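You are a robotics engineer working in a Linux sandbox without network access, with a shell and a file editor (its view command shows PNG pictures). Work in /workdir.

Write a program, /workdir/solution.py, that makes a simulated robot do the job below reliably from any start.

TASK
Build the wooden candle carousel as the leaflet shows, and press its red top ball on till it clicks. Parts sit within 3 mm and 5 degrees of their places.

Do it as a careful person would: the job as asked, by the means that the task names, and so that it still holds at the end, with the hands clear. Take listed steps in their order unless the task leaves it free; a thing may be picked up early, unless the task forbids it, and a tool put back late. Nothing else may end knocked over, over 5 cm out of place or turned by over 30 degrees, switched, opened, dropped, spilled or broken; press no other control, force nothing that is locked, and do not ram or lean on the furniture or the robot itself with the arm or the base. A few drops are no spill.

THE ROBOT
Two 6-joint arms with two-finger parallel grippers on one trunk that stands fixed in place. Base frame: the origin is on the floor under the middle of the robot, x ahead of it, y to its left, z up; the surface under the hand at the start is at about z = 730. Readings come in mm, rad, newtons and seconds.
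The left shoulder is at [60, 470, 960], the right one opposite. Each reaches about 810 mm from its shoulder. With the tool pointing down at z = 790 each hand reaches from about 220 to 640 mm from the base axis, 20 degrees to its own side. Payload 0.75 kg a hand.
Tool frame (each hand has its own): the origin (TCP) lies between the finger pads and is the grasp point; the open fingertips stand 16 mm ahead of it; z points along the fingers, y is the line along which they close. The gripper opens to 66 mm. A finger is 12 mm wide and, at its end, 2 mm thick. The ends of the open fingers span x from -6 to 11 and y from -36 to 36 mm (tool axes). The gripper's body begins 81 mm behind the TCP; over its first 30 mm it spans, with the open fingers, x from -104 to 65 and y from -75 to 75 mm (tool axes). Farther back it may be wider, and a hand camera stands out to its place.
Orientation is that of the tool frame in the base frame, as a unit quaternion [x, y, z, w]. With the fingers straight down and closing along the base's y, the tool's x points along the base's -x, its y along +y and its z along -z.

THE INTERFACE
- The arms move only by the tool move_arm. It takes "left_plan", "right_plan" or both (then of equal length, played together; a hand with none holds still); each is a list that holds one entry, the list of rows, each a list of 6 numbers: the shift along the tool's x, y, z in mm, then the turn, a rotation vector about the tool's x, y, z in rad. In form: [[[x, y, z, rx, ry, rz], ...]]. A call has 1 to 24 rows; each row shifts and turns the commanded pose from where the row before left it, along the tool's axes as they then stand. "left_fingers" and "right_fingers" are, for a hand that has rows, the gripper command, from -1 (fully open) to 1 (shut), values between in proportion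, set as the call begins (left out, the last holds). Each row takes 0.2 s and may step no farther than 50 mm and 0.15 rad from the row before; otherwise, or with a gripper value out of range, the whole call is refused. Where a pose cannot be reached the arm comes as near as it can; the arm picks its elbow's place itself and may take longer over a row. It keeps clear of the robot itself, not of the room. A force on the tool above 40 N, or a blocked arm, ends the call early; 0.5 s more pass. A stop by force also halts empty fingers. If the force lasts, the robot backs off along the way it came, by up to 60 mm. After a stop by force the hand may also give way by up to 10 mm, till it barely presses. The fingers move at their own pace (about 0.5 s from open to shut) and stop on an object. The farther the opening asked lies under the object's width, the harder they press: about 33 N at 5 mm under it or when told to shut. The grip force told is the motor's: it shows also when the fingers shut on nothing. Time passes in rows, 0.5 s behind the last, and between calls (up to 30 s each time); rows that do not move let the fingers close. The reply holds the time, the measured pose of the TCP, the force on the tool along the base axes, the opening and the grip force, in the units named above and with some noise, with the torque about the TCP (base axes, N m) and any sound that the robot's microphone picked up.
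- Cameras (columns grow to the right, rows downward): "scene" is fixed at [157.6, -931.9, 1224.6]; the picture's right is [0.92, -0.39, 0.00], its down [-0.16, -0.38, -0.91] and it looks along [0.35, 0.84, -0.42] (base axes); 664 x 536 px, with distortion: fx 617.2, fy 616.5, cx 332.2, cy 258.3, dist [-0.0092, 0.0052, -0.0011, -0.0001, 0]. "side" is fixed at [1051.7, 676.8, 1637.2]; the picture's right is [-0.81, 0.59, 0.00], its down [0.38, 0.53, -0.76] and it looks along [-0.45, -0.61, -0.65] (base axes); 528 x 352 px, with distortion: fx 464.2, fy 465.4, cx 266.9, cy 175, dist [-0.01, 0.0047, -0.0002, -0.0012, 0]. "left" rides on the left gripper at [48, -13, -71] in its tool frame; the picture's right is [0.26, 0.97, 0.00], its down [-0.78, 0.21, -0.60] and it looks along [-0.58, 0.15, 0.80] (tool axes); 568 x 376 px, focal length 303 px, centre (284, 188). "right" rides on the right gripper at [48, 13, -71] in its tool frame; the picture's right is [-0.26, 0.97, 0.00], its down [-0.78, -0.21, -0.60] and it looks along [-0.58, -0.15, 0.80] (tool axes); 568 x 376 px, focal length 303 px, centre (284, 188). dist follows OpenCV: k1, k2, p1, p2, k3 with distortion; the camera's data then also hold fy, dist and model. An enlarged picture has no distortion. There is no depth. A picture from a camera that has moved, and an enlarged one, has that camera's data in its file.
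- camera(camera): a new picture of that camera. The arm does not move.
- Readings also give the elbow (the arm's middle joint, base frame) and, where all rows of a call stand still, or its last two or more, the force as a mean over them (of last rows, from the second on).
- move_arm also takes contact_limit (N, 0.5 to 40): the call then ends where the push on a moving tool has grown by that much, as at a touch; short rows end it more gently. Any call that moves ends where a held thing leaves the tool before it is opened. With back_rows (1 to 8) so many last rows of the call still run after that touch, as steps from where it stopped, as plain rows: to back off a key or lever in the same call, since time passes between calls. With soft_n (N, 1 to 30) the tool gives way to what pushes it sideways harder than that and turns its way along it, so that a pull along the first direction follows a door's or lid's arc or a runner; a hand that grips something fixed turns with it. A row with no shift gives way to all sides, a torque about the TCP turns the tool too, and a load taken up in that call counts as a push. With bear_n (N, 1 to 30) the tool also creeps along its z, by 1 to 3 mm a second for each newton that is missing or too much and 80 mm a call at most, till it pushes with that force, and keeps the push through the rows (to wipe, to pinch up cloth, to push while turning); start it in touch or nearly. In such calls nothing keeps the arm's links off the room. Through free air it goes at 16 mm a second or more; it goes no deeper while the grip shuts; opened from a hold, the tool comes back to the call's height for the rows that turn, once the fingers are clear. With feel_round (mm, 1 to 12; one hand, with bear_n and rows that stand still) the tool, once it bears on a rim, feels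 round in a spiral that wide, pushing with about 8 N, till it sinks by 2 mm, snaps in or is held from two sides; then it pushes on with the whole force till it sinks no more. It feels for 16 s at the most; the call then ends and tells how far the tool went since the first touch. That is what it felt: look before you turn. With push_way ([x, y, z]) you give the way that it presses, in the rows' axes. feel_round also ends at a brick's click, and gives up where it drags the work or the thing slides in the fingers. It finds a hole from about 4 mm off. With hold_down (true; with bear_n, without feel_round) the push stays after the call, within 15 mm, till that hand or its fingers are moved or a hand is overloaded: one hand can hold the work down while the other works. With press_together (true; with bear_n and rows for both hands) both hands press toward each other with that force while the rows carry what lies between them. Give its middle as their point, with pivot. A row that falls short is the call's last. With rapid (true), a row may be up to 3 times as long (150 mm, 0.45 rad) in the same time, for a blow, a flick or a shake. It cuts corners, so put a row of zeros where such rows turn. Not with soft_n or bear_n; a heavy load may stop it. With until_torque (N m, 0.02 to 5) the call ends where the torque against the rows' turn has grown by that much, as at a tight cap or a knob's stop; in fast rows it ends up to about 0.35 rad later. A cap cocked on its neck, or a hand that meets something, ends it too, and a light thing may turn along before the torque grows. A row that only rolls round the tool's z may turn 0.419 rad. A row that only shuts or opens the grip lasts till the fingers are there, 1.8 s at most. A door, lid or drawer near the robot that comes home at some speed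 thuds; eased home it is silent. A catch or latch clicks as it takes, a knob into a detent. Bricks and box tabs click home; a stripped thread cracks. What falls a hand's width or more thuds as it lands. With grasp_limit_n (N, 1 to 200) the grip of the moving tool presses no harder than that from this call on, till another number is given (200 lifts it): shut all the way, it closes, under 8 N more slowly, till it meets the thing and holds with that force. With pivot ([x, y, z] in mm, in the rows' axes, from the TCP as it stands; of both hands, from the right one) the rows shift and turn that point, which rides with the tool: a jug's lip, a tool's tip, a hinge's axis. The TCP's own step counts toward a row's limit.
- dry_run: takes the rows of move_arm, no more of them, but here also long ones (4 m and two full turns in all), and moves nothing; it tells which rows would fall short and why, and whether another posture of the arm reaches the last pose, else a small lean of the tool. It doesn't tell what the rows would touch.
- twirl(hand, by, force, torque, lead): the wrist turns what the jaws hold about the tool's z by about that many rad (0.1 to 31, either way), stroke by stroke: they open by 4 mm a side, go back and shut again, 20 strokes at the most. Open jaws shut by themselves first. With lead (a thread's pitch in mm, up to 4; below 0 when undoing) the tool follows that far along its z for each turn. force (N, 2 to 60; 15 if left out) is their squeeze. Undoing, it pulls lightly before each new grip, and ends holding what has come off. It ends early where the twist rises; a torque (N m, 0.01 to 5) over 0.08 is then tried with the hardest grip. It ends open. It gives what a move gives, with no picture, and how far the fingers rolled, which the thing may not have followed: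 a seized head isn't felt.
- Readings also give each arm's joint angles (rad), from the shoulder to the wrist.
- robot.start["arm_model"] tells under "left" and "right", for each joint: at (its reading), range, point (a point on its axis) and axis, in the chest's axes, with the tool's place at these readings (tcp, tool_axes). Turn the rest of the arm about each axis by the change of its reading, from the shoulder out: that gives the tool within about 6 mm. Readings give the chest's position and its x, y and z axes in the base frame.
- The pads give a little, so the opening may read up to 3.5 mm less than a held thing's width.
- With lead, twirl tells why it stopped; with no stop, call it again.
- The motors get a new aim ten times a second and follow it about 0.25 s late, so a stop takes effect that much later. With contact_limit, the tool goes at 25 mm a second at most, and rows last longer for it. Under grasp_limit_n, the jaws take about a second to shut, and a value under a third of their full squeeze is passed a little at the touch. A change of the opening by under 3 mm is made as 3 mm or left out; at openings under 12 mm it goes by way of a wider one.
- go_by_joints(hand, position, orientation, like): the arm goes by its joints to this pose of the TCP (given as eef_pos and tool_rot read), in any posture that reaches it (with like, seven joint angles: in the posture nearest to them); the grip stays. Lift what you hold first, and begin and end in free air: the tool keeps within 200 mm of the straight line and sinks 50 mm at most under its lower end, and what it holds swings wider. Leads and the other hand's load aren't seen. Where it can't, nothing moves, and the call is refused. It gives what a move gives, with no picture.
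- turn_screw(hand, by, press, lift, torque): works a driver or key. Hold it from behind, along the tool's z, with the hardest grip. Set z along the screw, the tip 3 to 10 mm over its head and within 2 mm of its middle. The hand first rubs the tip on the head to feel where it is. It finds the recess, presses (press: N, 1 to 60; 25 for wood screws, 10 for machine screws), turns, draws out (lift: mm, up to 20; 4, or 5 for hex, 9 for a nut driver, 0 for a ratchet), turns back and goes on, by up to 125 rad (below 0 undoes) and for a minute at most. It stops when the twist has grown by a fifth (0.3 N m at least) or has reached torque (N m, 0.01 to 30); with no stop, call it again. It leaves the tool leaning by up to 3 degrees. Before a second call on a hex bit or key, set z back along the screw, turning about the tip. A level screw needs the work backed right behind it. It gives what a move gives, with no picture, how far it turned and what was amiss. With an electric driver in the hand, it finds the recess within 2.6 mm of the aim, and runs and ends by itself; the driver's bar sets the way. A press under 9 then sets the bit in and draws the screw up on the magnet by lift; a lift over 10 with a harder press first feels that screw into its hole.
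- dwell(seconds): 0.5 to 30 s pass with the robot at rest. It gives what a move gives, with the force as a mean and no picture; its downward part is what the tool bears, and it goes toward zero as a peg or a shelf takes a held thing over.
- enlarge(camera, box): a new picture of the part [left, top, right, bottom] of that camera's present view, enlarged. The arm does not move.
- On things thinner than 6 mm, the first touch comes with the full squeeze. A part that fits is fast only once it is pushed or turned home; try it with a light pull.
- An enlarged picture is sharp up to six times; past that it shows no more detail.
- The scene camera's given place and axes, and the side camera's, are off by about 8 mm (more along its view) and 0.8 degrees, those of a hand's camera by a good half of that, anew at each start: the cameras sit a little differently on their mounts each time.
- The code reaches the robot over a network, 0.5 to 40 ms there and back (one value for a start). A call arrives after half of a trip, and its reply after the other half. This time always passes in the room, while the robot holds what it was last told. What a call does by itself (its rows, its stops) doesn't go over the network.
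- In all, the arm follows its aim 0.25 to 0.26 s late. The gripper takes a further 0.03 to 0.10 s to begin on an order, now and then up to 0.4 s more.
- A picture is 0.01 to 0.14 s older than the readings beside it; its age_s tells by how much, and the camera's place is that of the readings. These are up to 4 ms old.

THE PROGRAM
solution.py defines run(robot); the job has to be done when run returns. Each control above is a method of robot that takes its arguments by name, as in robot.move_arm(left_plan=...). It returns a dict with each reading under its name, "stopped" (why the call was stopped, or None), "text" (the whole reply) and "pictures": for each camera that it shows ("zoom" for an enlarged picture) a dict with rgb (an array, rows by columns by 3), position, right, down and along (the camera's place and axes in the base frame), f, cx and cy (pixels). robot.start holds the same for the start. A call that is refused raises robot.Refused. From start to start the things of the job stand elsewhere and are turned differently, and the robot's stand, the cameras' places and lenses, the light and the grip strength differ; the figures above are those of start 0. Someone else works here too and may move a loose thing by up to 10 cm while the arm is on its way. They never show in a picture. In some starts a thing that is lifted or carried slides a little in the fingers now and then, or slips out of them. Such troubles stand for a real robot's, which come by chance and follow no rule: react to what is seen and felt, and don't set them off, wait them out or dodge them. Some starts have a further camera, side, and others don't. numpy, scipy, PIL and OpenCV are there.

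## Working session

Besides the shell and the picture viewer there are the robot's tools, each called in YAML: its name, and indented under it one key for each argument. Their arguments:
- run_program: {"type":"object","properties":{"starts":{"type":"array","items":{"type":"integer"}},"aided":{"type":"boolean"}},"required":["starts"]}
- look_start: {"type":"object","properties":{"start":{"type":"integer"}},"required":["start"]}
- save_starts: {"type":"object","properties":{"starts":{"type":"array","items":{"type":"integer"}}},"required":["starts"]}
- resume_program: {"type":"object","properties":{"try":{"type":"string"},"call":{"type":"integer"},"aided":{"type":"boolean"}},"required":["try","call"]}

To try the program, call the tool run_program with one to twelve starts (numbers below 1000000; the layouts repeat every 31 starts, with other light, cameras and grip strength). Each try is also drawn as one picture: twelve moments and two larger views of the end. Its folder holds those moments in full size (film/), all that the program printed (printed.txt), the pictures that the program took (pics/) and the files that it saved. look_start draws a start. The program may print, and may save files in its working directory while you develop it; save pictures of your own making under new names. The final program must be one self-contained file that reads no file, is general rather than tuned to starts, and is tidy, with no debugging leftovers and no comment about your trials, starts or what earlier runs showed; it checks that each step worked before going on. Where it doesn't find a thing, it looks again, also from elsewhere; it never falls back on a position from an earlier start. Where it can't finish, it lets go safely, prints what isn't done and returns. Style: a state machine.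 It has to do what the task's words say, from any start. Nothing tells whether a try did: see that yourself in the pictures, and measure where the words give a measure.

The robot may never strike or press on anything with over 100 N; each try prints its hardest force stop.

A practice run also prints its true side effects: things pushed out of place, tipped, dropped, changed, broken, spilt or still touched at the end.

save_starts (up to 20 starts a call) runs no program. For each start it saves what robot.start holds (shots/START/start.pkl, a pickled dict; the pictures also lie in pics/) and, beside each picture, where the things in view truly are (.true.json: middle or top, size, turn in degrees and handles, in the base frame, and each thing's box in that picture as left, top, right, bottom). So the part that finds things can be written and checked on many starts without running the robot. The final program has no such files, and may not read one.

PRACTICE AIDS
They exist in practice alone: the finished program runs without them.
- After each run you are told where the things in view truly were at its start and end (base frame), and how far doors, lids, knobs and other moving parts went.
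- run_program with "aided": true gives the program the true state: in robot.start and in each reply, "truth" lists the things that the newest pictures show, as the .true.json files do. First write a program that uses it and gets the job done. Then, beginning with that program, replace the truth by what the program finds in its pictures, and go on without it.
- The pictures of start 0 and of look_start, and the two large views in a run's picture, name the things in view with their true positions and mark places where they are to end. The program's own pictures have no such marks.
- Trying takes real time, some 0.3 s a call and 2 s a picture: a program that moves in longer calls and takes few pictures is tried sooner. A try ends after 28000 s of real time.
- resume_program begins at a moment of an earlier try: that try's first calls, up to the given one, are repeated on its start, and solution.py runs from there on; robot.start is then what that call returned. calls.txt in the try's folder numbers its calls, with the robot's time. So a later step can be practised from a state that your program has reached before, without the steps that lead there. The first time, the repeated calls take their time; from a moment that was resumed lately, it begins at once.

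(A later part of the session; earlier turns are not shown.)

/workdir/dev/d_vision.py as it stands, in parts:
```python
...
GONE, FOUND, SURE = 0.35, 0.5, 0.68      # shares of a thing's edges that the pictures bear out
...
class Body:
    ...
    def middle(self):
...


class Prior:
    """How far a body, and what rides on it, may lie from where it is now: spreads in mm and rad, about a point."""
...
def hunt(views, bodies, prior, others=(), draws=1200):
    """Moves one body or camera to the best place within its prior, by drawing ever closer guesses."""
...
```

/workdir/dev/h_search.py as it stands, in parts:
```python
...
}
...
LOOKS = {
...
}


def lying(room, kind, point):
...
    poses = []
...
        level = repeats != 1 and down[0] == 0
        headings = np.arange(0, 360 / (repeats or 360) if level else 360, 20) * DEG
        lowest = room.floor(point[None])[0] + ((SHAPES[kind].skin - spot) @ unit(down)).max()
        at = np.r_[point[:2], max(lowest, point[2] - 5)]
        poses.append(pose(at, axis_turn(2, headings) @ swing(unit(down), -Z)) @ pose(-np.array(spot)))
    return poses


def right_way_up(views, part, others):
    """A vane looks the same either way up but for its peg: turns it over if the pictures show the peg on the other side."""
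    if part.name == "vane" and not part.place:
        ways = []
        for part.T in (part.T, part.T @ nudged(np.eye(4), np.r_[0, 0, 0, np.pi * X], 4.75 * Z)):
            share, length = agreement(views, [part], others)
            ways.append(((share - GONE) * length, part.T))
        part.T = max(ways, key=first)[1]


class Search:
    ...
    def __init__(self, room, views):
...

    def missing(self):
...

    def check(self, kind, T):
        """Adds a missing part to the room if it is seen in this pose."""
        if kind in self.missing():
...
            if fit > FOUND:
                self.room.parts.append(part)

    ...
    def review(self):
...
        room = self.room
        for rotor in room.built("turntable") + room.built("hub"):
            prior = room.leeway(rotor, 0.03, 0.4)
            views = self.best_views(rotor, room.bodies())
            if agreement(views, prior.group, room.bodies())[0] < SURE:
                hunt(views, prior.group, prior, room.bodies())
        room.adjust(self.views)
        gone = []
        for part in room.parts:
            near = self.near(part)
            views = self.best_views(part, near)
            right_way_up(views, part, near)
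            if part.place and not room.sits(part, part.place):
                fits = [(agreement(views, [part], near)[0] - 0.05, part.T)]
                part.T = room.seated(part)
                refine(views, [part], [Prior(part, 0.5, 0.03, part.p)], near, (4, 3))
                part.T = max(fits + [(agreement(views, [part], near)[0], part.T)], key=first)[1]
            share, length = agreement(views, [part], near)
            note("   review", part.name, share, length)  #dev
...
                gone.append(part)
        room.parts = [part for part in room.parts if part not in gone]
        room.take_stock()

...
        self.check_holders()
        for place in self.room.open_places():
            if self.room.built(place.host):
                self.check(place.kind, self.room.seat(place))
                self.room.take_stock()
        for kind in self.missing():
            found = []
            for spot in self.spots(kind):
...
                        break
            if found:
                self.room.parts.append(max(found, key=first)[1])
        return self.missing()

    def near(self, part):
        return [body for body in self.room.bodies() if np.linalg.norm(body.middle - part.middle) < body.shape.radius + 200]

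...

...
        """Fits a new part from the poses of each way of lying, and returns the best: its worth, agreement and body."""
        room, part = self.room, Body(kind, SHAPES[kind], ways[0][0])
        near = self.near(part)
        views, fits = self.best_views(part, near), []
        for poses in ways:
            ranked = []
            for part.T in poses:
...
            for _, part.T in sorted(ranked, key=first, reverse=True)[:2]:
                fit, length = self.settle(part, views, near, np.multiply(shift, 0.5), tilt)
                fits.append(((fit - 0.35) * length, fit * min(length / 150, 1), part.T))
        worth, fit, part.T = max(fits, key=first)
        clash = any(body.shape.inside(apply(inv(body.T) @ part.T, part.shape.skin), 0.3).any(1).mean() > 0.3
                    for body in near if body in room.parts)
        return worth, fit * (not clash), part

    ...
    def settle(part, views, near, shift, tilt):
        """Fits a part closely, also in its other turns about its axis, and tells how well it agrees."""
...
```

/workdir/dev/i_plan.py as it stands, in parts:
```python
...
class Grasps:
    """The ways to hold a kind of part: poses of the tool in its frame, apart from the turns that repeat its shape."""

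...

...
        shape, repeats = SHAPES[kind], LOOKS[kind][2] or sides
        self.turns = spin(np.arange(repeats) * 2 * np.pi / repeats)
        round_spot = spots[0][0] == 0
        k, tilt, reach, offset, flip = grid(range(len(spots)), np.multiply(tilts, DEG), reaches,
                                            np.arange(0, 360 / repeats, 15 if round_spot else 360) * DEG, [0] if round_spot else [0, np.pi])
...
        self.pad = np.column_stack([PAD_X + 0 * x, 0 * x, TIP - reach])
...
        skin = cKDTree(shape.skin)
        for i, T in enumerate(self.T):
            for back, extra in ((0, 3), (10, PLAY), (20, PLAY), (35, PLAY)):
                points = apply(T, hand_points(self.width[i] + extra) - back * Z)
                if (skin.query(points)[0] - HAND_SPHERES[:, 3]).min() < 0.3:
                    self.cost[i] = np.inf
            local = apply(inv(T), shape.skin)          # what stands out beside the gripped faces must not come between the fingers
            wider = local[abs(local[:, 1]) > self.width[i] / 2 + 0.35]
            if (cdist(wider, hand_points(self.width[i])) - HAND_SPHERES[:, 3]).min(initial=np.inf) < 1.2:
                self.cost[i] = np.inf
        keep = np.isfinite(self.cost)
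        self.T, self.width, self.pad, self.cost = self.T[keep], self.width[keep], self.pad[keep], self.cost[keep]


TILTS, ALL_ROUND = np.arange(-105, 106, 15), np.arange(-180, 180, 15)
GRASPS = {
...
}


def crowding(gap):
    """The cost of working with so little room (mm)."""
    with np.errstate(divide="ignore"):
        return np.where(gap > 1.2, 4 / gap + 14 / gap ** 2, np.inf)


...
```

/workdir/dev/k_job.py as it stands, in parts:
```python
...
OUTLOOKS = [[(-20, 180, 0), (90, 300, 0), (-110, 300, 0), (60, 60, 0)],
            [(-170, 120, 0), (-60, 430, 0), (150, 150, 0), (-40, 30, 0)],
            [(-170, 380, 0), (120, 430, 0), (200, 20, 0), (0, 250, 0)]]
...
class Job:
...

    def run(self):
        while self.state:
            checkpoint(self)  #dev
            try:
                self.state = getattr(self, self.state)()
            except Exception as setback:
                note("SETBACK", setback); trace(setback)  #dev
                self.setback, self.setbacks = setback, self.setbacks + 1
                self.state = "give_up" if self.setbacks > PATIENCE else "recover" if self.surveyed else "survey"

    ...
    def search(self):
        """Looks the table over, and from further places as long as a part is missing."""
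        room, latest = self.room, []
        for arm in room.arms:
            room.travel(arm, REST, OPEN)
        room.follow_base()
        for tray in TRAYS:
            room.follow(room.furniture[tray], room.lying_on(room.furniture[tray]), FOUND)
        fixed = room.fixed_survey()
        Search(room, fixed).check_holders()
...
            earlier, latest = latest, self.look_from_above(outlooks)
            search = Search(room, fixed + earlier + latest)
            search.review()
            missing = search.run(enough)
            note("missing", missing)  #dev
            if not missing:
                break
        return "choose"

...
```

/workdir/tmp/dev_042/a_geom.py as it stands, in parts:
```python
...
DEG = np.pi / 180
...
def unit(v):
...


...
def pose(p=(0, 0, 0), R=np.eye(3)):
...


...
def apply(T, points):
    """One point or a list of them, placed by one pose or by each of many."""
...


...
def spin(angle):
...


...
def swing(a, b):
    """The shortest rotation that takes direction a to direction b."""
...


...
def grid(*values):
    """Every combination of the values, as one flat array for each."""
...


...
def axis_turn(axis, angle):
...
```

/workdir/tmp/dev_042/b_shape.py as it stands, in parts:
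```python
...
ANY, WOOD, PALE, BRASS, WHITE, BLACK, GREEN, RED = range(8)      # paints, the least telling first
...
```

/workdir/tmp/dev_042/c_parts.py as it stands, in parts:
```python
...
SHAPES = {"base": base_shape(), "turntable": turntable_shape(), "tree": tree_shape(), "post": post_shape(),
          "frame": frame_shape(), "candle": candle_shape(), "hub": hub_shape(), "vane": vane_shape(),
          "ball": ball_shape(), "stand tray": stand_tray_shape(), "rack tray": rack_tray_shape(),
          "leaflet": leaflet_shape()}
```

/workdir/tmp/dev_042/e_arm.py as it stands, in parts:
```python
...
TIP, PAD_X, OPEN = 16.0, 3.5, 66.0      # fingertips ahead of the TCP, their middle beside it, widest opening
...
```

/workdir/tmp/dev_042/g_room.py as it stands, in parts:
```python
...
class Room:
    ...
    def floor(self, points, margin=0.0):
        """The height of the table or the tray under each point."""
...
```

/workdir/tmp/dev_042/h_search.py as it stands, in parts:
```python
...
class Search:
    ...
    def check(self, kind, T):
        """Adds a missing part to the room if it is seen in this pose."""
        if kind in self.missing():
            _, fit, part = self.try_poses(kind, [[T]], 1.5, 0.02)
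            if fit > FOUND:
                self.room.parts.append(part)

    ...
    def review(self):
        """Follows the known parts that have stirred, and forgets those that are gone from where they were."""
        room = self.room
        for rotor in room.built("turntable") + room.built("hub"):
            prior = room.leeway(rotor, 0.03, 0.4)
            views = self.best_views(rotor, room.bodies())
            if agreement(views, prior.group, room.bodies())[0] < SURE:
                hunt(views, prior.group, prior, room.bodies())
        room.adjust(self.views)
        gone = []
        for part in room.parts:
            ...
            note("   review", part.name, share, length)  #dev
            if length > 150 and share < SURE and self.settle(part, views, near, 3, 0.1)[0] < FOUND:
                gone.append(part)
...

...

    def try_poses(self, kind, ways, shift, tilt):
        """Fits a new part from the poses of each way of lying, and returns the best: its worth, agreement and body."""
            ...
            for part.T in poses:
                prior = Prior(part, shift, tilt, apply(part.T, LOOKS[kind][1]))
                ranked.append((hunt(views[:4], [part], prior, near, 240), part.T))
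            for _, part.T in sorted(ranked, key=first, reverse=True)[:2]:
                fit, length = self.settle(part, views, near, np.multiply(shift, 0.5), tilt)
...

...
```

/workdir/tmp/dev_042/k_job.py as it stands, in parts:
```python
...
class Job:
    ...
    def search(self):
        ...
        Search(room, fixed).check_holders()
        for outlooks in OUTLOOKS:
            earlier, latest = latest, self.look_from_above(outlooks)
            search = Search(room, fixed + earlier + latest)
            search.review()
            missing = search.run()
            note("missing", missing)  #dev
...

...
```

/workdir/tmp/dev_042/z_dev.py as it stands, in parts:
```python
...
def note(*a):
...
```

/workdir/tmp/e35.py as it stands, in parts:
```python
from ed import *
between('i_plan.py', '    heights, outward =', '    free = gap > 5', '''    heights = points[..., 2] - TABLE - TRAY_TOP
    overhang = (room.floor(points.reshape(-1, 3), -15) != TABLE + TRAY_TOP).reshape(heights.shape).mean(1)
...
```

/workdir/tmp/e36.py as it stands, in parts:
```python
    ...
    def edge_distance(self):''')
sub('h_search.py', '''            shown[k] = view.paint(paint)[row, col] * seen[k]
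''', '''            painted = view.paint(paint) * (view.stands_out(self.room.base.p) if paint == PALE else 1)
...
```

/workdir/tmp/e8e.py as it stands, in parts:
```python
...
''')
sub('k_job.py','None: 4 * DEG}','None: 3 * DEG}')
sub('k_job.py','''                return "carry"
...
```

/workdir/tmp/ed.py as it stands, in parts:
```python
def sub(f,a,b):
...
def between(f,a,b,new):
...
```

```bash
cd /workdir/tmp && cat > e37.py <<'E'
from ed import *
between('h_search.py', "# A part's telling paint", "def right_way_up", '''# A part's telling paint, the spots that show it, the turns that repeat its shape, and where down is as it may lie.
LOOKS = {
    "turntable": (WHITE, [(0, 0, 16)], 3, [(0, 0, -1), (0.4, 0, -1), (1, 0, 0.22)]),
    "post": (PALE, [(0, 0, 72)], 0, [(1, 0, 0), (1, 0, -0.35)]),
    "frame": (PALE, [(0, 0, 6)], 3, [(0, 0, -1), (0, 0, 1)]),
    "vane": (PALE, [(68, 0, 5), (15, 0, 5)], 1, [(0, -0.2, 1), (0.15, 0.45, -0.9), (0.1, 0, -1), (0, 0.9, -0.4), (0, -1, 0.3)]),
    "tree": (GREEN, [(0, 0, 28)], 0, [(0, 0, -1), (1, 0, -0.6), (1, 0, 0.1)]),
    "hub": (RED, [(0, 0, 11)], 6, [(0, 0, -1), (0, 0, 1)]),
    "candle": (RED, [(0, 0, 33)], 0, [(0, 0, -1), (1, 0, 0)]),
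    "ball": (RED, [(0, 0, 18)], 0, [(0, 0, -1), (1, 0, -0.2)]),
}


def lying(room, kind, point):
    """For each way in which a part may lie, its poses with one of its spots at a point, or as near over it as can be."""
    _, spots, repeats, downs = LOOKS[kind]
    poses = []
    for spot, down in product(spots, downs):
        level = repeats != 1 and down[0] == 0
        headings = np.arange(0, 360 / (repeats or 360) if level else 360, 20) * DEG
        lowest = room.floor(point[None])[0] + ((SHAPES[kind].skin - spot) @ unit(down)).max()
        at = np.r_[point[:2], max(lowest, point[2] - 5)]
        poses.append(pose(at, axis_turn(2, headings) @ swing(unit(down), -Z)) @ pose(-np.array(spot)))
    return poses


''')
sub('h_search.py', "self.try_poses(kind, [[T]], 1.5, 0.02)", "self.try_poses(kind, [[T]], T[:3, 3], 1.5, 0.02)")
sub('h_search.py', "    def try_poses(self, kind, ways, shift, tilt):", "    def try_poses(self, kind, ways, about, shift, tilt):")
sub('h_search.py', '''                prior = Prior(part, shift, tilt, apply(part.T, LOOKS[kind][1]))
                ranked.append((hunt(views[:4], [part], prior, near, 240), part.T))
''', '''                ranked.append((hunt(views[:4], [part], Prior(part, shift, tilt, about), near, 240), part.T))
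''')
sub('h_search.py', '''    def run(self):
        """Adds what it finds to the room, and returns the kinds that are still missing."""
''', '''    def run(self, enough):
        """Adds what it finds to the room, and returns the kinds that are still missing. A stray part must agree well enough."""
''')
between('h_search.py', '''        for kind in self.missing():
            found = []''', '    def near(self', '''        for kind in self.missing():
            found = []
            for spot in self.spots(kind):
                worth, fit, part = self.try_poses(kind, lying(self.room, kind, spot), spot, [6, 6, 4], 0.14)
                skin = apply(part.T, part.shape.skin)
                note("   stray", kind, spot.round().tolist(), fit, part.middle.round().tolist(), np.mean(skin[:, 2] < self.room.floor(skin) - 3))  #dev
                if fit > enough and np.mean(skin[:, 2] < self.room.floor(skin) - 3) < 0.05:
                    found.append((worth, part))
                    if fit > SURE + 0.08:
                        break
            if found:
                self.room.parts.append(max(found, key=first)[1])
        return self.missing()

''')
sub('h_search.py', "self.settle(part, views, near, 3, 0.1)[0] < FOUND:", "self.settle(part, views, near, 3, 0.1)[0] < (FOUND if part.place else SURE):")
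sub('h_search.py', "forgets those that are gone from where they were.", "forgets those that are gone, or loose and in doubt.")
sub('k_job.py', "        for outlooks in OUTLOOKS:\n", "        for outlooks, enough in zip(OUTLOOKS, np.linspace(SURE, FOUND + 0.05, len(OUTLOOKS))):\n")
sub('k_job.py', "search.run()", "search.run(enough)")
between('i_plan.py', '    def __init__(self, kind, spots, tilts', '        skin = cKDTree(shape.skin)', '''    def __init__(self, kind, spots, tilts, reaches, sides=24, slant=0):
        """Each spot is (x, z, roll about x, width, cost); the tips go past it by one of the reaches.

        A round part is tried from so many sides. Fingers that tilt less than the slant hold it less well."""
        shape, repeats = SHAPES[kind], LOOKS[kind][2] or sides
        self.turns = spin(np.arange(repeats) * 2 * np.pi / repeats)
        round_spot = spots[0][0] == 0
        k, tilt, reach, offset, flip = grid(range(len(spots)), np.multiply(tilts, DEG), reaches,
                                            np.arange(0, 360 / repeats, 15 if round_spot else 360) * DEG, [0] if round_spot else [0, np.pi])
        x, z, roll, self.width, cost = np.array(spots, float)[k].T
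        self.pad = np.column_stack([PAD_X + 0 * x, 0 * x, TIP - reach])
        aim = axis_turn(0, roll * DEG) @ axis_turn(1, np.pi + tilt)
        self.T = spin(offset) @ pose(np.c_[x, 0 * x, z], aim) @ spin(flip) @ pose(-self.pad)
        self.cost = cost + 0.25 * tilt ** 2 + 0.2 * (max(reaches) - reach) + 1.5 * (abs(tilt) < slant * DEG)
''')
between('i_plan.py', 'GRASPS = {', 'def crowding', '''GRASPS = {
    "turntable": Grasps("turntable", [(0, 135, 0, 10, 0), (0, 90, 0, 10, 0.2)], TILTS, [8]),
    "tree": Grasps("tree", [(0, 23.5, 0, 20.2, 0), (0, 34.5, 0, 18, 1.0)], TILTS, [6]),
    "post": Grasps("post", [(0, 126, 0, 14.1, 0), (0, 72, 0, 14.3, 0.3)], TILTS, [8, 4]),
    "frame": Grasps("frame", [(27, 5, 0, 15.8, 0), (37, 5, 0, 15.8, 0.4)], ALL_ROUND, [5, 1.5]),
    "candle": Grasps("candle", [(0, 50, 0, 13.9, 0), (0, 57, 0, 13.9, 0.2), (0, 32, 0, 13.9, 0.5)], np.arange(-90, 91, 7.5), [8, 4], 72),
    "hub": Grasps("hub", [(0, 10, 0, 54, 0)], ALL_ROUND, [6, 3], slant=25),
    "vane": Grasps("vane", [(25, 4.7, 0, 12.2, 0), (20, 4.7, 0, 12.2, 0), (14, 4.7, 0, 12.2, 0), (5, 4.7, 0, 12.2, 0.7),
                            (3, 6.2, 0, 12.2, 4), (20, 4.7, 90, 9.4, 4)], np.r_[ALL_ROUND, 37.5, -37.5], [4.7, 1]),
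    "ball": Grasps("ball", [(0, 21.4, 0, 21.8, 0), (0, 6, 0, 14.1, 2)], np.arange(-135, 136, 15), [6, 3]),
}


''')
E
python3 e37.py; cd ..; head -14 dev/a_geom.py; grep -n "def axis_turn" -A10 dev/a_geom.py
```

```text
"""Builds the wooden candle carousel with two arms, guided by their cameras."""
import re
from contextlib import suppress

import cv2
import numpy as np
from scipy.sparse.csgraph import dijkstra
from scipy.spatial import ConvexHull, cKDTree
from scipy.spatial.distance import cdist
from scipy.spatial.transform import Rotation

X, Y, Z = np.eye(3)
DEG = np.pi / 180
HANDS = ("left", "right")
120:def axis_turn(axis, angle):
121-    c, s = np.cos(angle), np.sin(angle)
122-    i, j = (axis + 1) % 3, (axis + 2) % 3
123-    R = np.zeros(np.shape(angle) + (3, 3))
124-    R[..., axis, axis], R[..., i, i], R[..., j, j], R[..., j, i], R[..., i, j] = 1, c, c, s, -s
125-    return R
126-
127-
128-def chain(shoulder, q):
129-    """Tool pose, joint points and joint axes at the angles q (one posture or many)."""
130-    q = np.moveaxis(np.asarray(q, float), -1, 0)
```

```bash
cd /workdir && head -20 dev/a_geom.py && cat build.sh && wc -l dev/*.py && cat tmp/e37.py
```

```text
"""Builds the wooden candle carousel with two arms, guided by their cameras."""
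import re
from contextlib import suppress

import cv2
import numpy as np
from scipy.sparse.csgraph import dijkstra
from scipy.spatial import ConvexHull, cKDTree
from scipy.spatial.distance import cdist
from scipy.spatial.transform import Rotation

X, Y, Z = np.eye(3)
DEG = np.pi / 180
HANDS = ("left", "right")


# ---------------------------------------------------------------- geometry

def unit(v):
    v = np.asarray(v, float)
#!/bin/sh
# ./build.sh '{"until":3}'  -> dev build with that cfg;  ./build.sh final -> clean build
cd /workdir/dev
if [ "$1" = final ]; then cat [a-k]_*.py | grep -v '#dev$' > ../solution.py
else cat [a-k]_*.py z_dev.py > ../solution.py; echo "${1:-{\}}" > ../cfg.json; fi
   167 dev/a_geom.py
   155 dev/b_shape.py
   124 dev/c_parts.py
   315 dev/d_vision.py
   310 dev/e_arm.py
    74 dev/f_space.py
   298 dev/g_room.py
   197 dev/h_search.py
   306 dev/i_plan.py
   371 dev/j_skill.py
   210 dev/k_job.py
    52 dev/shapes_param.py
    16 dev/t1.py
    10 dev/t2.py
    32 dev/t3.py
    16 dev/t4.py
    14 dev/t5.py
    17 dev/t6.py
    38 dev/t7.py
    39 dev/t8.py
    26 dev/t9.py
    51 dev/xexp_lib.py
   168 dev/z_dev.py
  3006 total
from ed import *
between('h_search.py', "# A part's telling paint", "def right_way_up", '''# A part's telling paint, the spots that show it, the turns that repeat its shape, and where down is as it may lie.
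LOOKS = {
    "turntable": (WHITE, [(0, 0, 16)], 3, [(0, 0, -1), (0.4, 0, -1), (1, 0, 0.22)]),
    "post": (PALE, [(0, 0, 72)], 0, [(1, 0, 0), (1, 0, -0.35)]),
    "frame": (PALE, [(0, 0, 6)], 3, [(0, 0, -1), (0, 0, 1)]),
    "vane": (PALE, [(68, 0, 5), (15, 0, 5)], 1, [(0, -0.2, 1), (0.15, 0.45, -0.9), (0.1, 0, -1), (0, 0.9, -0.4), (0, -1, 0.3)]),
    "tree": (GREEN, [(0, 0, 28)], 0, [(0, 0, -1), (1, 0, -0.6), (1, 0, 0.1)]),
    "hub": (RED, [(0, 0, 11)], 6, [(0, 0, -1), (0, 0, 1)]),
    "candle": (RED, [(0, 0, 33)], 0, [(0, 0, -1), (1, 0, 0)]),
    "ball": (RED, [(0, 0, 18)], 0, [(0, 0, -1), (1, 0, -0.2)]),
}


def lying(room, kind, point):
    """For each way in which a part may lie, its poses with one of its spots at a point, or as near over it as can be."""
    _, spots, repeats, downs = LOOKS[kind]
    poses = []
    for spot, down in product(spots, downs):
        level = repeats != 1 and down[0] == 0
        headings = np.arange(0, 360 / (repeats or 360) if level else 360, 20) * DEG
        lowest = room.floor(point[None])[0] + ((SHAPES[kind].skin - spot) @ unit(down)).max()
        at = np.r_[point[:2], max(lowest, point[2] - 5)]
        poses.append(pose(at, axis_turn(2, headings) @ swing(unit(down), -Z)) @ pose(-np.array(spot)))
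    return poses


''')
sub('h_search.py', "self.try_poses(kind, [[T]], 1.5, 0.02)", "self.try_poses(kind, [[T]], T[:3, 3], 1.5, 0.02)")
sub('h_search.py', "    def try_poses(self, kind, ways, shift, tilt):", "    def try_poses(self, kind, ways, about, shift, tilt):")
sub('h_search.py', '''                prior = Prior(part, shift, tilt, apply(part.T, LOOKS[kind][1]))
                ranked.append((hunt(views[:4], [part], prior, near, 240), part.T))
''', '''                ranked.append((hunt(views[:4], [part], Prior(part, shift, tilt, about), near, 240), part.T))
''')
sub('h_search.py', '''    def run(self):
        """Adds what it finds to the room, and returns the kinds that are still missing."""
''', '''    def run(self, enough):
        """Adds what it finds to the room, and returns the kinds that are still missing. A stray part must agree well enough."""
''')
between('h_search.py', '''        for kind in self.missing():
            found = []''', '    def near(self', '''        for kind in self.missing():
            found = []
            for spot in self.spots(kind):
                worth, fit, part = self.try_poses(kind, lying(self.room, kind, spot), spot, [6, 6, 4], 0.14)
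                skin = apply(part.T, part.shape.skin)
                note("   stray", kind, spot.round().tolist(), fit, part.middle.round().tolist(), np.mean(skin[:, 2] < self.room.floor(skin) - 3))  #dev
                if fit > enough and np.mean(skin[:, 2] < self.room.floor(skin) - 3) < 0.05:
                    found.append((worth, part))
                    if fit > SURE + 0.08:
                        break
            if found:
                self.room.parts.append(max(found, key=first)[1])
        return self.missing()

''')
sub('h_search.py', "self.settle(part, views, near, 3, 0.1)[0] < FOUND:", "self.settle(part, views, near, 3, 0.1)[0] < (FOUND if part.place else SURE):")
sub('h_search.py', "forgets those that are gone from where they were.", "forgets those that are gone, or loose and in doubt.")
sub('k_job.py', "        for outlooks in OUTLOOKS:\n", "        for outlooks, enough in zip(OUTLOOKS, np.linspace(SURE, FOUND + 0.05, len(OUTLOOKS))):\n")
sub('k_job.py', "search.run()", "search.run(enough)")
between('i_plan.py', '    def __init__(self, kind, spots, tilts', '        skin = cKDTree(shape.skin)', '''    def __init__(self, kind, spots, tilts, reaches, sides=24, slant=0):
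        """Each spot is (x, z, roll about x, width, cost); the tips go past it by one of the reaches.

        A round part is tried from so many sides. Fingers that tilt less than the slant hold it less well."""
        shape, repeats = SHAPES[kind], LOOKS[kind][2] or sides
        self.turns = spin(np.arange(repeats) * 2 * np.pi / repeats)
        round_spot = spots[0][0] == 0
        k, tilt, reach, offset, flip = grid(range(len(spots)), np.multiply(tilts, DEG), reaches,
                                            np.arange(0, 360 / repeats, 15 if round_spot else 360) * DEG, [0] if round_spot else [0, np.pi])
        x, z, roll, self.width, cost = np.array(spots, float)[k].T
        self.pad = np.column_stack([PAD_X + 0 * x, 0 * x, TIP - reach])
        aim = axis_turn(0, roll * DEG) @ axis_turn(1, np.pi + tilt)
        self.T = spin(offset) @ pose(np.c_[x, 0 * x, z], aim) @ spin(flip) @ pose(-self.pad)
        self.cost = cost + 0.25 * tilt ** 2 + 0.2 * (max(reaches) - reach) + 1.5 * (abs(tilt) < slant * DEG)
''')
between('i_plan.py', 'GRASPS = {', 'def crowding', '''GRASPS = {
    "turntable": Grasps("turntable", [(0, 135, 0, 10, 0), (0, 90, 0, 10, 0.2)], TILTS, [8]),
    "tree": Grasps("tree", [(0, 23.5, 0, 20.2, 0), (0, 34.5, 0, 18, 1.0)], TILTS, [6]),
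    "post": Grasps("post", [(0, 126, 0, 14.1, 0), (0, 72, 0, 14.3, 0.3)], TILTS, [8, 4]),
    "frame": Grasps("frame", [(27, 5, 0, 15.8, 0), (37, 5, 0, 15.8, 0.4)], ALL_ROUND, [5, 1.5]),
    "candle": Grasps("candle", [(0, 50, 0, 13.9, 0), (0, 57, 0, 13.9, 0.2), (0, 32, 0, 13.9, 0.5)], np.arange(-90, 91, 7.5), [8, 4], 72),
    "hub": Grasps("hub", [(0, 10, 0, 54, 0)], ALL_ROUND, [6, 3], slant=25),
    "vane": Grasps("vane", [(25, 4.7, 0, 12.2, 0), (20, 4.7, 0, 12.2, 0), (14, 4.7, 0, 12.2, 0), (5, 4.7, 0, 12.2, 0.7),
                            (3, 6.2, 0, 12.2, 4), (20, 4.7, 90, 9.4, 4)], np.r_[ALL_ROUND, 37.5, -37.5], [4.7, 1]),
    "ball": Grasps("ball", [(0, 21.4, 0, 21.8, 0), (0, 6, 0, 14.1, 2)], np.arange(-135, 136, 15), [6, 3]),
}


''')
```

```bash
cd /workdir && sed -i 's/^from contextlib import suppress$/from contextlib import suppress\nfrom itertools import product/' dev/a_geom.py && ./build.sh final && ./py -c "import solution; print('ok')" ; cat py; cat dev/h_search.py; cat tmp/s25.py; cat devtools.py
```

```text
ok
#!/bin/bash
cd /workdir; OMP_NUM_THREADS=1 OPENBLAS_NUM_THREADS=1 PYTHONPATH=$PYTHONPATH:/workdir exec python3 "$@"


# ---------------------------------------------------------------- finding the parts

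def stood(x, y, z, angle=0.0):
    return pose((x, y, z), axis_turn(2, angle))


# The holders on the trays, the larger of two like-coloured kinds first.
HOLDERS = {
    "turntable": ("stand tray", [stood(90, -75, 9, 60 * DEG)]),
    "post": ("stand tray", [stood(-45, y, 9.4) for y in (80, 0, -80)]),
    "frame": ("stand tray", [stood(62, 52, 16)]),
    "vane": ("rack tray", [stood(x, 105, 24.6, -90 * DEG) for x in range(-115, 116, 46)]),
    "tree": ("rack tray", [stood(45, -100, 8), stood(45, -45, 8), stood(105, -72, 8)]),
    "hub": ("rack tray", [stood(-95, -72, 8, 30 * DEG)]),
    "candle": ("stand tray", [stood(-110, y, 8) for y in (80, 0, -80)]),
    "ball": ("rack tray", [stood(-20, -72, 8)]),
}
# A part's telling paint, the spots that show it, the turns that repeat its shape, and where down is as it may lie.
LOOKS = {
    "turntable": (WHITE, [(0, 0, 16)], 3, [(0, 0, -1), (0.4, 0, -1), (1, 0, 0.22)]),
    "post": (PALE, [(0, 0, 72)], 0, [(1, 0, 0), (1, 0, -0.35)]),
    "frame": (PALE, [(0, 0, 6)], 3, [(0, 0, -1), (0, 0, 1)]),
    "vane": (PALE, [(68, 0, 5), (15, 0, 5)], 1, [(0, -0.2, 1), (0.15, 0.45, -0.9), (0.1, 0, -1), (0, 0.9, -0.4), (0, -1, 0.3)]),
    "tree": (GREEN, [(0, 0, 28)], 0, [(0, 0, -1), (1, 0, -0.6), (1, 0, 0.1)]),
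    "hub": (RED, [(0, 0, 11)], 6, [(0, 0, -1), (0, 0, 1)]),
    "candle": (RED, [(0, 0, 33)], 0, [(0, 0, -1), (1, 0, 0)]),
    "ball": (RED, [(0, 0, 18)], 0, [(0, 0, -1), (1, 0, -0.2)]),
}


def lying(room, kind, point):
    """For each way in which a part may lie, its poses with one of its spots at a point, or as near over it as can be."""
    _, spots, repeats, downs = LOOKS[kind]
    poses = []
    for spot, down in product(spots, downs):
        level = repeats != 1 and down[0] == 0
        headings = np.arange(0, 360 / (repeats or 360) if level else 360, 20) * DEG
        lowest = room.floor(point[None])[0] + ((SHAPES[kind].skin - spot) @ unit(down)).max()
        at = np.r_[point[:2], max(lowest, point[2] - 5)]
        poses.append(pose(at, axis_turn(2, headings) @ swing(unit(down), -Z)) @ pose(-np.array(spot)))
    return poses


def right_way_up(views, part, others):
    """A vane looks the same either way up but for its peg: turns it over if the pictures show the peg on the other side."""
    if part.name == "vane" and not part.place:
        ways = []
        for part.T in (part.T, part.T @ nudged(np.eye(4), np.r_[0, 0, 0, np.pi * X], 4.75 * Z)):
            share, length = agreement(views, [part], others)
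            ways.append(((share - GONE) * length, part.T))
        part.T = max(ways, key=first)[1]


class Search:
    """Looks in a set of views for the parts whose places are not known."""

    def __init__(self, room, views):
        self.room, self.views = room, views

    def missing(self):
        return [kind for kind, (_, holders) in HOLDERS.items()
                for _ in range(len(holders) - sum(part.name == kind for part in self.room.parts))]

    def check(self, kind, T):
        """Adds a missing part to the room if it is seen in this pose."""
        if kind in self.missing():
            _, fit, part = self.try_poses(kind, [[T]], T[:3, 3], 1.5, 0.02)
            if fit > FOUND:
                self.room.parts.append(part)

    def check_holders(self):
        for kind, (tray, holders) in HOLDERS.items():
            for holder in holders:
                self.check(kind, self.room.furniture[tray].T @ holder)

    def review(self):
        """Follows the known parts that have stirred, and forgets those that are gone, or loose and in doubt."""
        room = self.room
        for rotor in room.built("turntable") + room.built("hub"):
            prior = room.leeway(rotor, 0.03, 0.4)
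            views = self.best_views(rotor, room.bodies())
            if agreement(views, prior.group, room.bodies())[0] < SURE:
                hunt(views, prior.group, prior, room.bodies())
        room.adjust(self.views)
        gone = []
        for part in room.parts:
            near = self.near(part)
            views = self.best_views(part, near)
            right_way_up(views, part, near)
            if part.place and not room.sits(part, part.place):
                fits = [(agreement(views, [part], near)[0] - 0.05, part.T)]
                part.T = room.seated(part)
                refine(views, [part], [Prior(part, 0.5, 0.03, part.p)], near, (4, 3))
                part.T = max(fits + [(agreement(views, [part], near)[0], part.T)], key=first)[1]
            share, length = agreement(views, [part], near)
            note("   review", part.name, share, length)  #dev
            if length > 150 and share < SURE and self.settle(part, views, near, 3, 0.1)[0] < (FOUND if part.place else SURE):
                gone.append(part)
        room.parts = [part for part in room.parts if part not in gone]
        room.take_stock()

    def run(self, enough):
        """Adds what it finds to the room, and returns the kinds that are still missing. A stray part must agree well enough."""
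        self.check_holders()
        for place in self.room.open_places():
            if self.room.built(place.host):
                self.check(place.kind, self.room.seat(place))
                self.room.take_stock()
        for kind in self.missing():
            found = []
            for spot in self.spots(kind):
                worth, fit, part = self.try_poses(kind, lying(self.room, kind, spot), spot, [6, 6, 4], 0.14)
                skin = apply(part.T, part.shape.skin)
                note("   stray", kind, spot.round().tolist(), fit, part.middle.round().tolist(), np.mean(skin[:, 2] < self.room.floor(skin) - 3))  #dev
                if fit > enough and np.mean(skin[:, 2] < self.room.floor(skin) - 3) < 0.05:
                    found.append((worth, part))
                    if fit > SURE + 0.08:
                        break
            if found:
                self.room.parts.append(max(found, key=first)[1])
        return self.missing()

    def near(self, part):
        return [body for body in self.room.bodies() if np.linalg.norm(body.middle - part.middle) < body.shape.radius + 200]

    def spots(self, kind):
        """The likeliest points over the table at which the views show a kind's paint and no known thing."""
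        paint = LOOKS[kind][0]
        axes = np.arange(160, 860, 4.0), np.arange(-680, 560, 4.0), TABLE + np.arange(6, 60, 8.0)
        points = np.column_stack(grid(*axes))
        shown, seen = np.zeros((2, len(self.views), len(points)), np.float32)
        for k, view in enumerate(self.views):
            row, col, seen[k] = view.cell(*view.project(points))
            painted = view.paint(paint) * (view.stands_out(self.room.base.p) if paint == PALE else 1)
            shown[k] = painted[row, col] * seen[k]
        some = np.flatnonzero(shown.sum(0) > np.maximum(0.25 * seen.sum(0), 1.2))
        shown, seen = shown[:, some], seen[:, some] > 0
        for body in self.room.bodies():
            back = inv(body.T)
            local = apply(back, points[some])
            alike = (WOOD if paint == PALE else paint) in body.shape.edges[:, 14]
            for k, view in enumerate(self.views):
                eye, ray = apply(back, view.camera.p), local[seen[k]]
                seen[k, seen[k]] = ~body.shape.hides(eye, ray + alike * 300 * unit(ray - eye), 1.5)
        score = np.zeros(len(points))
        score[some] = ((shown * seen).sum(0) / (seen.sum(0) + 1.5)) ** 3
        score = cv2.GaussianBlur(score.reshape([len(axis) for axis in axes]), (0, 0), 2.0).ravel()
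        chosen = []
        while score.max() > 0.004 and len(chosen) < 7:
            chosen.append(points[np.argmax(score)])
            score[np.linalg.norm((points - chosen[-1])[:, :2], axis=1) < 25] = 0
        return chosen

    def try_poses(self, kind, ways, about, shift, tilt):
        """Fits a new part from the poses of each way of lying, and returns the best: its worth, agreement and body."""
        room, part = self.room, Body(kind, SHAPES[kind], ways[0][0])
        near = self.near(part)
        views, fits = self.best_views(part, near), []
        for poses in ways:
            ranked = []
            for part.T in poses:
                ranked.append((hunt(views[:4], [part], Prior(part, shift, tilt, about), near, 240), part.T))
            for _, part.T in sorted(ranked, key=first, reverse=True)[:2]:
                fit, length = self.settle(part, views, near, np.multiply(shift, 0.5), tilt)
                fits.append(((fit - 0.35) * length, fit * min(length / 150, 1), part.T))
        worth, fit, part.T = max(fits, key=first)
        clash = any(body.shape.inside(apply(inv(body.T) @ part.T, part.shape.skin), 0.3).any(1).mean() > 0.3
                    for body in near if body in room.parts)
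        return worth, fit * (not clash), part

    def best_views(self, part, near):
        """The sharpest view of a part from each camera that sees it, the best first."""
        best = {}
        for view in self.views:
            if view.covers(part):
                worth = Contour(view, part, near).span.sum()
                if worth > best.get(view.camera, (None, 30))[1]:
                    best[view.camera] = view, worth
        return [view for view, _ in sorted(best.values(), key=lambda entry: -entry[1])][:6]

    @staticmethod
    def settle(part, views, near, shift, tilt):
        """Fits a part closely, also in its other turns about its axis, and tells how well it agrees."""
        repeats = LOOKS[part.name][2]
        hunt(views, [part], Prior(part, shift, tilt * 0.7), near, 600)
        refine(views, [part], [Prior(part, shift, tilt)], near, (5, 3))
        right_way_up(views, part, near)
        if repeats > 1:
            start, fits = part.T, []
            for angle in np.arange(0, 360 / repeats, 8) * DEG:
                part.T = start @ spin(angle)
                fits.append((agreement(views, [part], near)[0], angle))
            part.T = start @ spin(max(fits)[1])
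            refine(views, [part], [Prior(part, 1, 0.05)], near, (5, 3))
        return agreement(views, [part], near)
from devtools import *
g=load(*ALL);globals().update({k:v for k,v in g.items() if k[0]!='_' and k not in('load','sheet','draw')})
for f in sys.argv[1:]:
    job,views=load_search(g,f);room=job.room;s=Search(room,views)
    room.parts=[p for p in room.parts if p.place or p.name not in('vane','post','frame')];s.check_holders()
    print(f[5:],s.missing())
    for kind in dict.fromkeys(s.missing()):
        if LOOKS[kind][0]!=PALE: continue
        t=time.time();spots=s.spots(kind);print('  spots %.0fs'%(time.time()-t))
        for spot in spots:
            t=time.time();worth,fit,part=s.try_poses(kind,lying(room,kind,spot),[6,6,4],0.14)
            pts=apply(part.T,part.shape.skin)
            print('   ',kind,spot.round(),'worth %.0f fit %.2f'%(worth,fit),part.middle.round(),'up',part.up.round(1),'low %.1f'%(pts[:,2]-room.floor(pts)).min(),'%.0fs'%(time.time()-t),flush=True)
import pickle,glob,sys,time,os
import numpy as np, cv2
np.set_printoptions(suppress=True,linewidth=200,precision=3)
def load(*names):
    g={'__name__':'sol'}
    for n in names: exec(compile(open('/workdir/dev/'+n+'.py').read(),'/workdir/dev/'+n+'.py','exec'),g)
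    return g
def camT(p):
    T=np.eye(4);R=np.c_[p['right'],p['down'],p['along']];U,_,V=np.linalg.svd(R);T[:3,:3]=U@V;T[:3,3]=p['position'];return T
def draw(g,view,bodies,others=None,scale=1,text='',crop=None):
    im=np.clip(view.rgb,0,255).astype(np.uint8)[...,::-1].copy()
    im=cv2.resize(im,None,fx=scale,fy=scale,interpolation=cv2.INTER_CUBIC)
    for c in g['contours']([view],bodies,bodies if others is None else others,600):
        c.scan(4);ok=((abs(c.offset)<1.0)&(c.merit>0.25)).any(1)
        for u,o in zip(c.origin,ok): cv2.circle(im,tuple((((u+0.5)*scale-0.5)*16).astype(int)),16,(255,255,0) if o else (255,0,255),-1,cv2.LINE_AA,4)
    cv2.putText(im,text,(3,14),0,0.5,(0,255,255),1)
    return im
def sheet(ims,out,cols=3):
    h=max(i.shape[0] for i in ims);w=max(i.shape[1] for i in ims);rows=(len(ims)+cols-1)//cols
    M=np.zeros((rows*h,cols*w,3),np.uint8)
    for k,i in enumerate(ims): M[k//cols*h:k//cols*h+i.shape[0],k%cols*w:k%cols*w+i.shape[1]]=i
    cv2.imwrite(out,M)
ALL=sorted(os.path.basename(f)[:-3] for f in glob.glob('/workdir/dev/[a-k]_*.py'))+['z_dev']
def room_from(g,start,path=None):
    """Room rebuilt from a survey pickle, with its views."""
    path=path or sorted(glob.glob(f'/workdir/runs/*_start{start}/log.pkl'))[-1]
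    d=pickle.load(open(path,'rb'))
    class R: pass
    r=R();r.start=pickle.load(open(f'/workdir/shots/{start}/start.pkl','rb'))
    room=g['Room'](r);B=g['Body']
    cams=[B(n,None,T) for n,T in d['cams']];room.fixed=[c for c in cams if c.name not in g['HANDS']]
    bodies=[B(n,g['SHAPES'][n],T) for n,T in d['bodies']]
    room.base=bodies[0];room.furniture={b.name:b for b in bodies[1:4]}
    for a,(e,db,m,q) in zip(room.arms,d['arms']): a.errors,a.doubt,a.mount,a.q=e,db,m,q;a.command=q.copy()
    views=[]
    for c,rgb,f,centre,screen in d['views']:
        v=g['View'](dict(rgb=rgb,f=f,cx=centre[0]+.5,cy=centre[1]+.5),cams[c]);v.rgb=rgb.astype(np.float32);v.screen=screen.astype(np.float32);views.append(v)
    return room,views
def job_from(g,path):
    class R: pass
    return g['load_job']('/workdir/'+path,R())
def saved_views(g,room,run,numbers):
    """Views of saved pictures, with camera priors; hand cameras placed by the room's calibration."""
    import json
    views,priors,cams=[],[],{}
    for n in numbers:
        d=json.load(open(f'/workdir/runs/{run}/pics/{n:03d}_zoom.json'));d['rgb']=cv2.imread(f'/workdir/runs/{run}/pics/{n:03d}_zoom.png')[...,::-1]
        T=g['picture_pose'](d);name=None
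        for k,l in room.lenses.items():
            if k not in g['HANDS'] and np.linalg.norm(T[:3,3]-l['position'])<1: name=k
        if name:
            if name not in cams:
                cams[name]=g['Body'](name,None,[f for f in room.fixed if f.name==name][0].T);priors.append(g['Prior'](cams[name],.4,.002,room.base.p))
        else:
            for a in room.arms:
                if a.hand in cams and np.linalg.norm(cams[a.hand].raw-T[:3,3])<1: name=a.hand
            if name is None:
                a=[a for a in room.arms if a.hand not in cams][0];name=a.hand
                st=pickle.load(open('/workdir/shots/0/start.pkl','rb'))
                m=g['inv'](g['pose'](st[a.hand+'_eef_pos'],g['Rotation'].from_quat(st[a.hand+'_tool_rot']).as_matrix()))@g['picture_pose'](st['pictures'][a.hand])
                a.q=g['inverse'](a.shoulder,T@g['inv'](m));a.touch_up=np.eye(4);p=a.camera();cams[name]=p.body;p.body.raw=T[:3,3];priors.append(p)
        views.append((d,cams[name]))
    sp=np.vstack([a.spheres() for a in room.arms])
    return [g['View'](d,c,sp) for d,c in views],priors
def look_pics(run,call):
    """Picture numbers of the run of enlarge calls that ends at this call."""
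    calls=[int(l.split()[0]) for l in open(f'/workdir/runs/{run}/calls.txt') if 'enlarge' in l]
    pics=sorted(int(os.path.basename(f).split('_')[0]) for f in glob.glob(f'/workdir/runs/{run}/pics/*_zoom.png'))
    m=dict(zip(calls[::-1],pics[::-1]));out=[]
    while call in m: out.insert(0,m[call]);call-=1
    return out
def serve(g,room,run,call,set_q=False):
    """Makes the room's enlarge calls return the saved pictures of the look that ends at this call."""
    import json
    pics=[]
    for n in look_pics(run,call):
        d=json.load(open(f'/workdir/runs/{run}/pics/{n:03d}_zoom.json'));d['rgb']=cv2.imread(f'/workdir/runs/{run}/pics/{n:03d}_zoom.png')[...,::-1]
        pics.append(d)
    names=[];hands=[]
    st=pickle.load(open('/workdir/shots/0/start.pkl','rb'))
    mounts={a.hand:g['inv'](g['pose'](st[a.hand+'_eef_pos'],g['Rotation'].from_quat(st[a.hand+'_tool_rot']).as_matrix()))@g['picture_pose'](st['pictures'][a.hand]) for a in room.arms}
    for d in pics:
        T=g['picture_pose'](d)
        name=[k for k,l in room.lenses.items() if k not in g['HANDS'] and np.linalg.norm(T[:3,3]-l['position'])<1]
        if not name:
            if set_q:
                if not hands or np.linalg.norm(hands[-1]-T[:3,3])>1:
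                    hands.append(T[:3,3]);a=[a for a in room.arms if a.hand==set_q[len(hands)-1]][0]
                    a.q=g['inverse'](a.shoulder,T@g['inv'](mounts[a.hand]));a.touch_up=np.eye(4)
                name=[set_q[len(hands)-1]]
            else: name=[min(room.arms,key=lambda a:np.linalg.norm((g['forward'](a.shoulder,a.q)@mounts[a.hand])[:3,3]-T[:3,3])).hand]
        names.append(name[0])
    def enlarge(camera,box):
        if camera not in names: return {'pictures':{'zoom':dict(pics[0],rgb=pics[0]['rgb']*0)}}
        k=names.index(camera)
        if names.count(camera)>1: names[k]=None
        return {'pictures':{'zoom':pics[k]}}
    room.robot.enlarge=enlarge
def verbose(g):
    class O:
        def write(s,t): sys.stdout.write(t)
        def flush(s): pass
    g['DEV']['out']=O();os.chdir('/workdir/tmp')
def replay_search(g,run,ck,rounds=1):
    """Room and views of a search, from saved pictures; the room is as it was before Search.review of the given round."""
    import json
    job=job_from(g,f'runs/{run}/ck{ck:04d}_search.pkl');room=job.room
    calls=[int(l.split()[0]) for l in open(f'/workdir/runs/{run}/calls.txt') if 'enlarge' in l]
    pics=sorted(int(os.path.basename(f).split('_')[0]) for f in glob.glob(f'/workdir/runs/{run}/pics/*_zoom.png'))
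    m=dict(zip(calls[::-1],pics[::-1]));todo=[m[c] for c in calls if c>ck and c in m]
    st=pickle.load(open('/workdir/shots/0/start.pkl','rb'))
    mounts={a.hand:g['inv'](g['pose'](st[a.hand+'_eef_pos'],g['Rotation'].from_quat(st[a.hand+'_tool_rot']).as_matrix()))@g['picture_pose'](st['pictures'][a.hand]) for a in room.arms}
    meta=lambda n: json.load(open(f'/workdir/runs/{run}/pics/{n:03d}_zoom.json'))
    def enlarge(camera,box):
        n=todo.pop(0);d=meta(n);d['rgb']=cv2.imread(f'/workdir/runs/{run}/pics/{n:03d}_zoom.png')[...,::-1]
        return {'pictures':{'zoom':d}}
    def travel(arm,goal,*a,**k):
        arm.touch_up=np.eye(4);arm.width=66.0
        arm.q=goal.copy() if goal is g['REST'] else g['inverse'](arm.shoulder,g['picture_pose'](meta(todo[0]))@g['inv'](mounts[arm.hand]))
    room.robot.enlarge=enlarge;room.travel=travel
    for arm in room.arms: travel(arm,g['REST'])
    room.follow_base()
    for tray in g['TRAYS']: room.follow(room.furniture[tray],room.lying_on(room.furniture[tray]),g['FOUND'])
    fixed=room.fixed_survey();g['Search'](room,fixed).check_holders()
    views=fixed+job.look_from_above(g['OUTLOOKS'][0])
    del room.travel
    return job,views
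def save_search(g,job,views,path):
    job.saved=[(v.camera,v.rgb.astype(np.float16),v.f,v.centre,v.screen.astype(np.float16)) for v in views];g['dump_job'](job,path)
def load_search(g,path):
    job=job_from(g,path);views=[]
    for c,rgb,f,centre,screen in job.saved:
        v=g['View'](dict(rgb=rgb,f=f,cx=centre[0]+.5,cy=centre[1]+.5),c);v.rgb=rgb.astype(np.float32);v.screen=screen.astype(np.float32);views.append(v)
    return job,views
```

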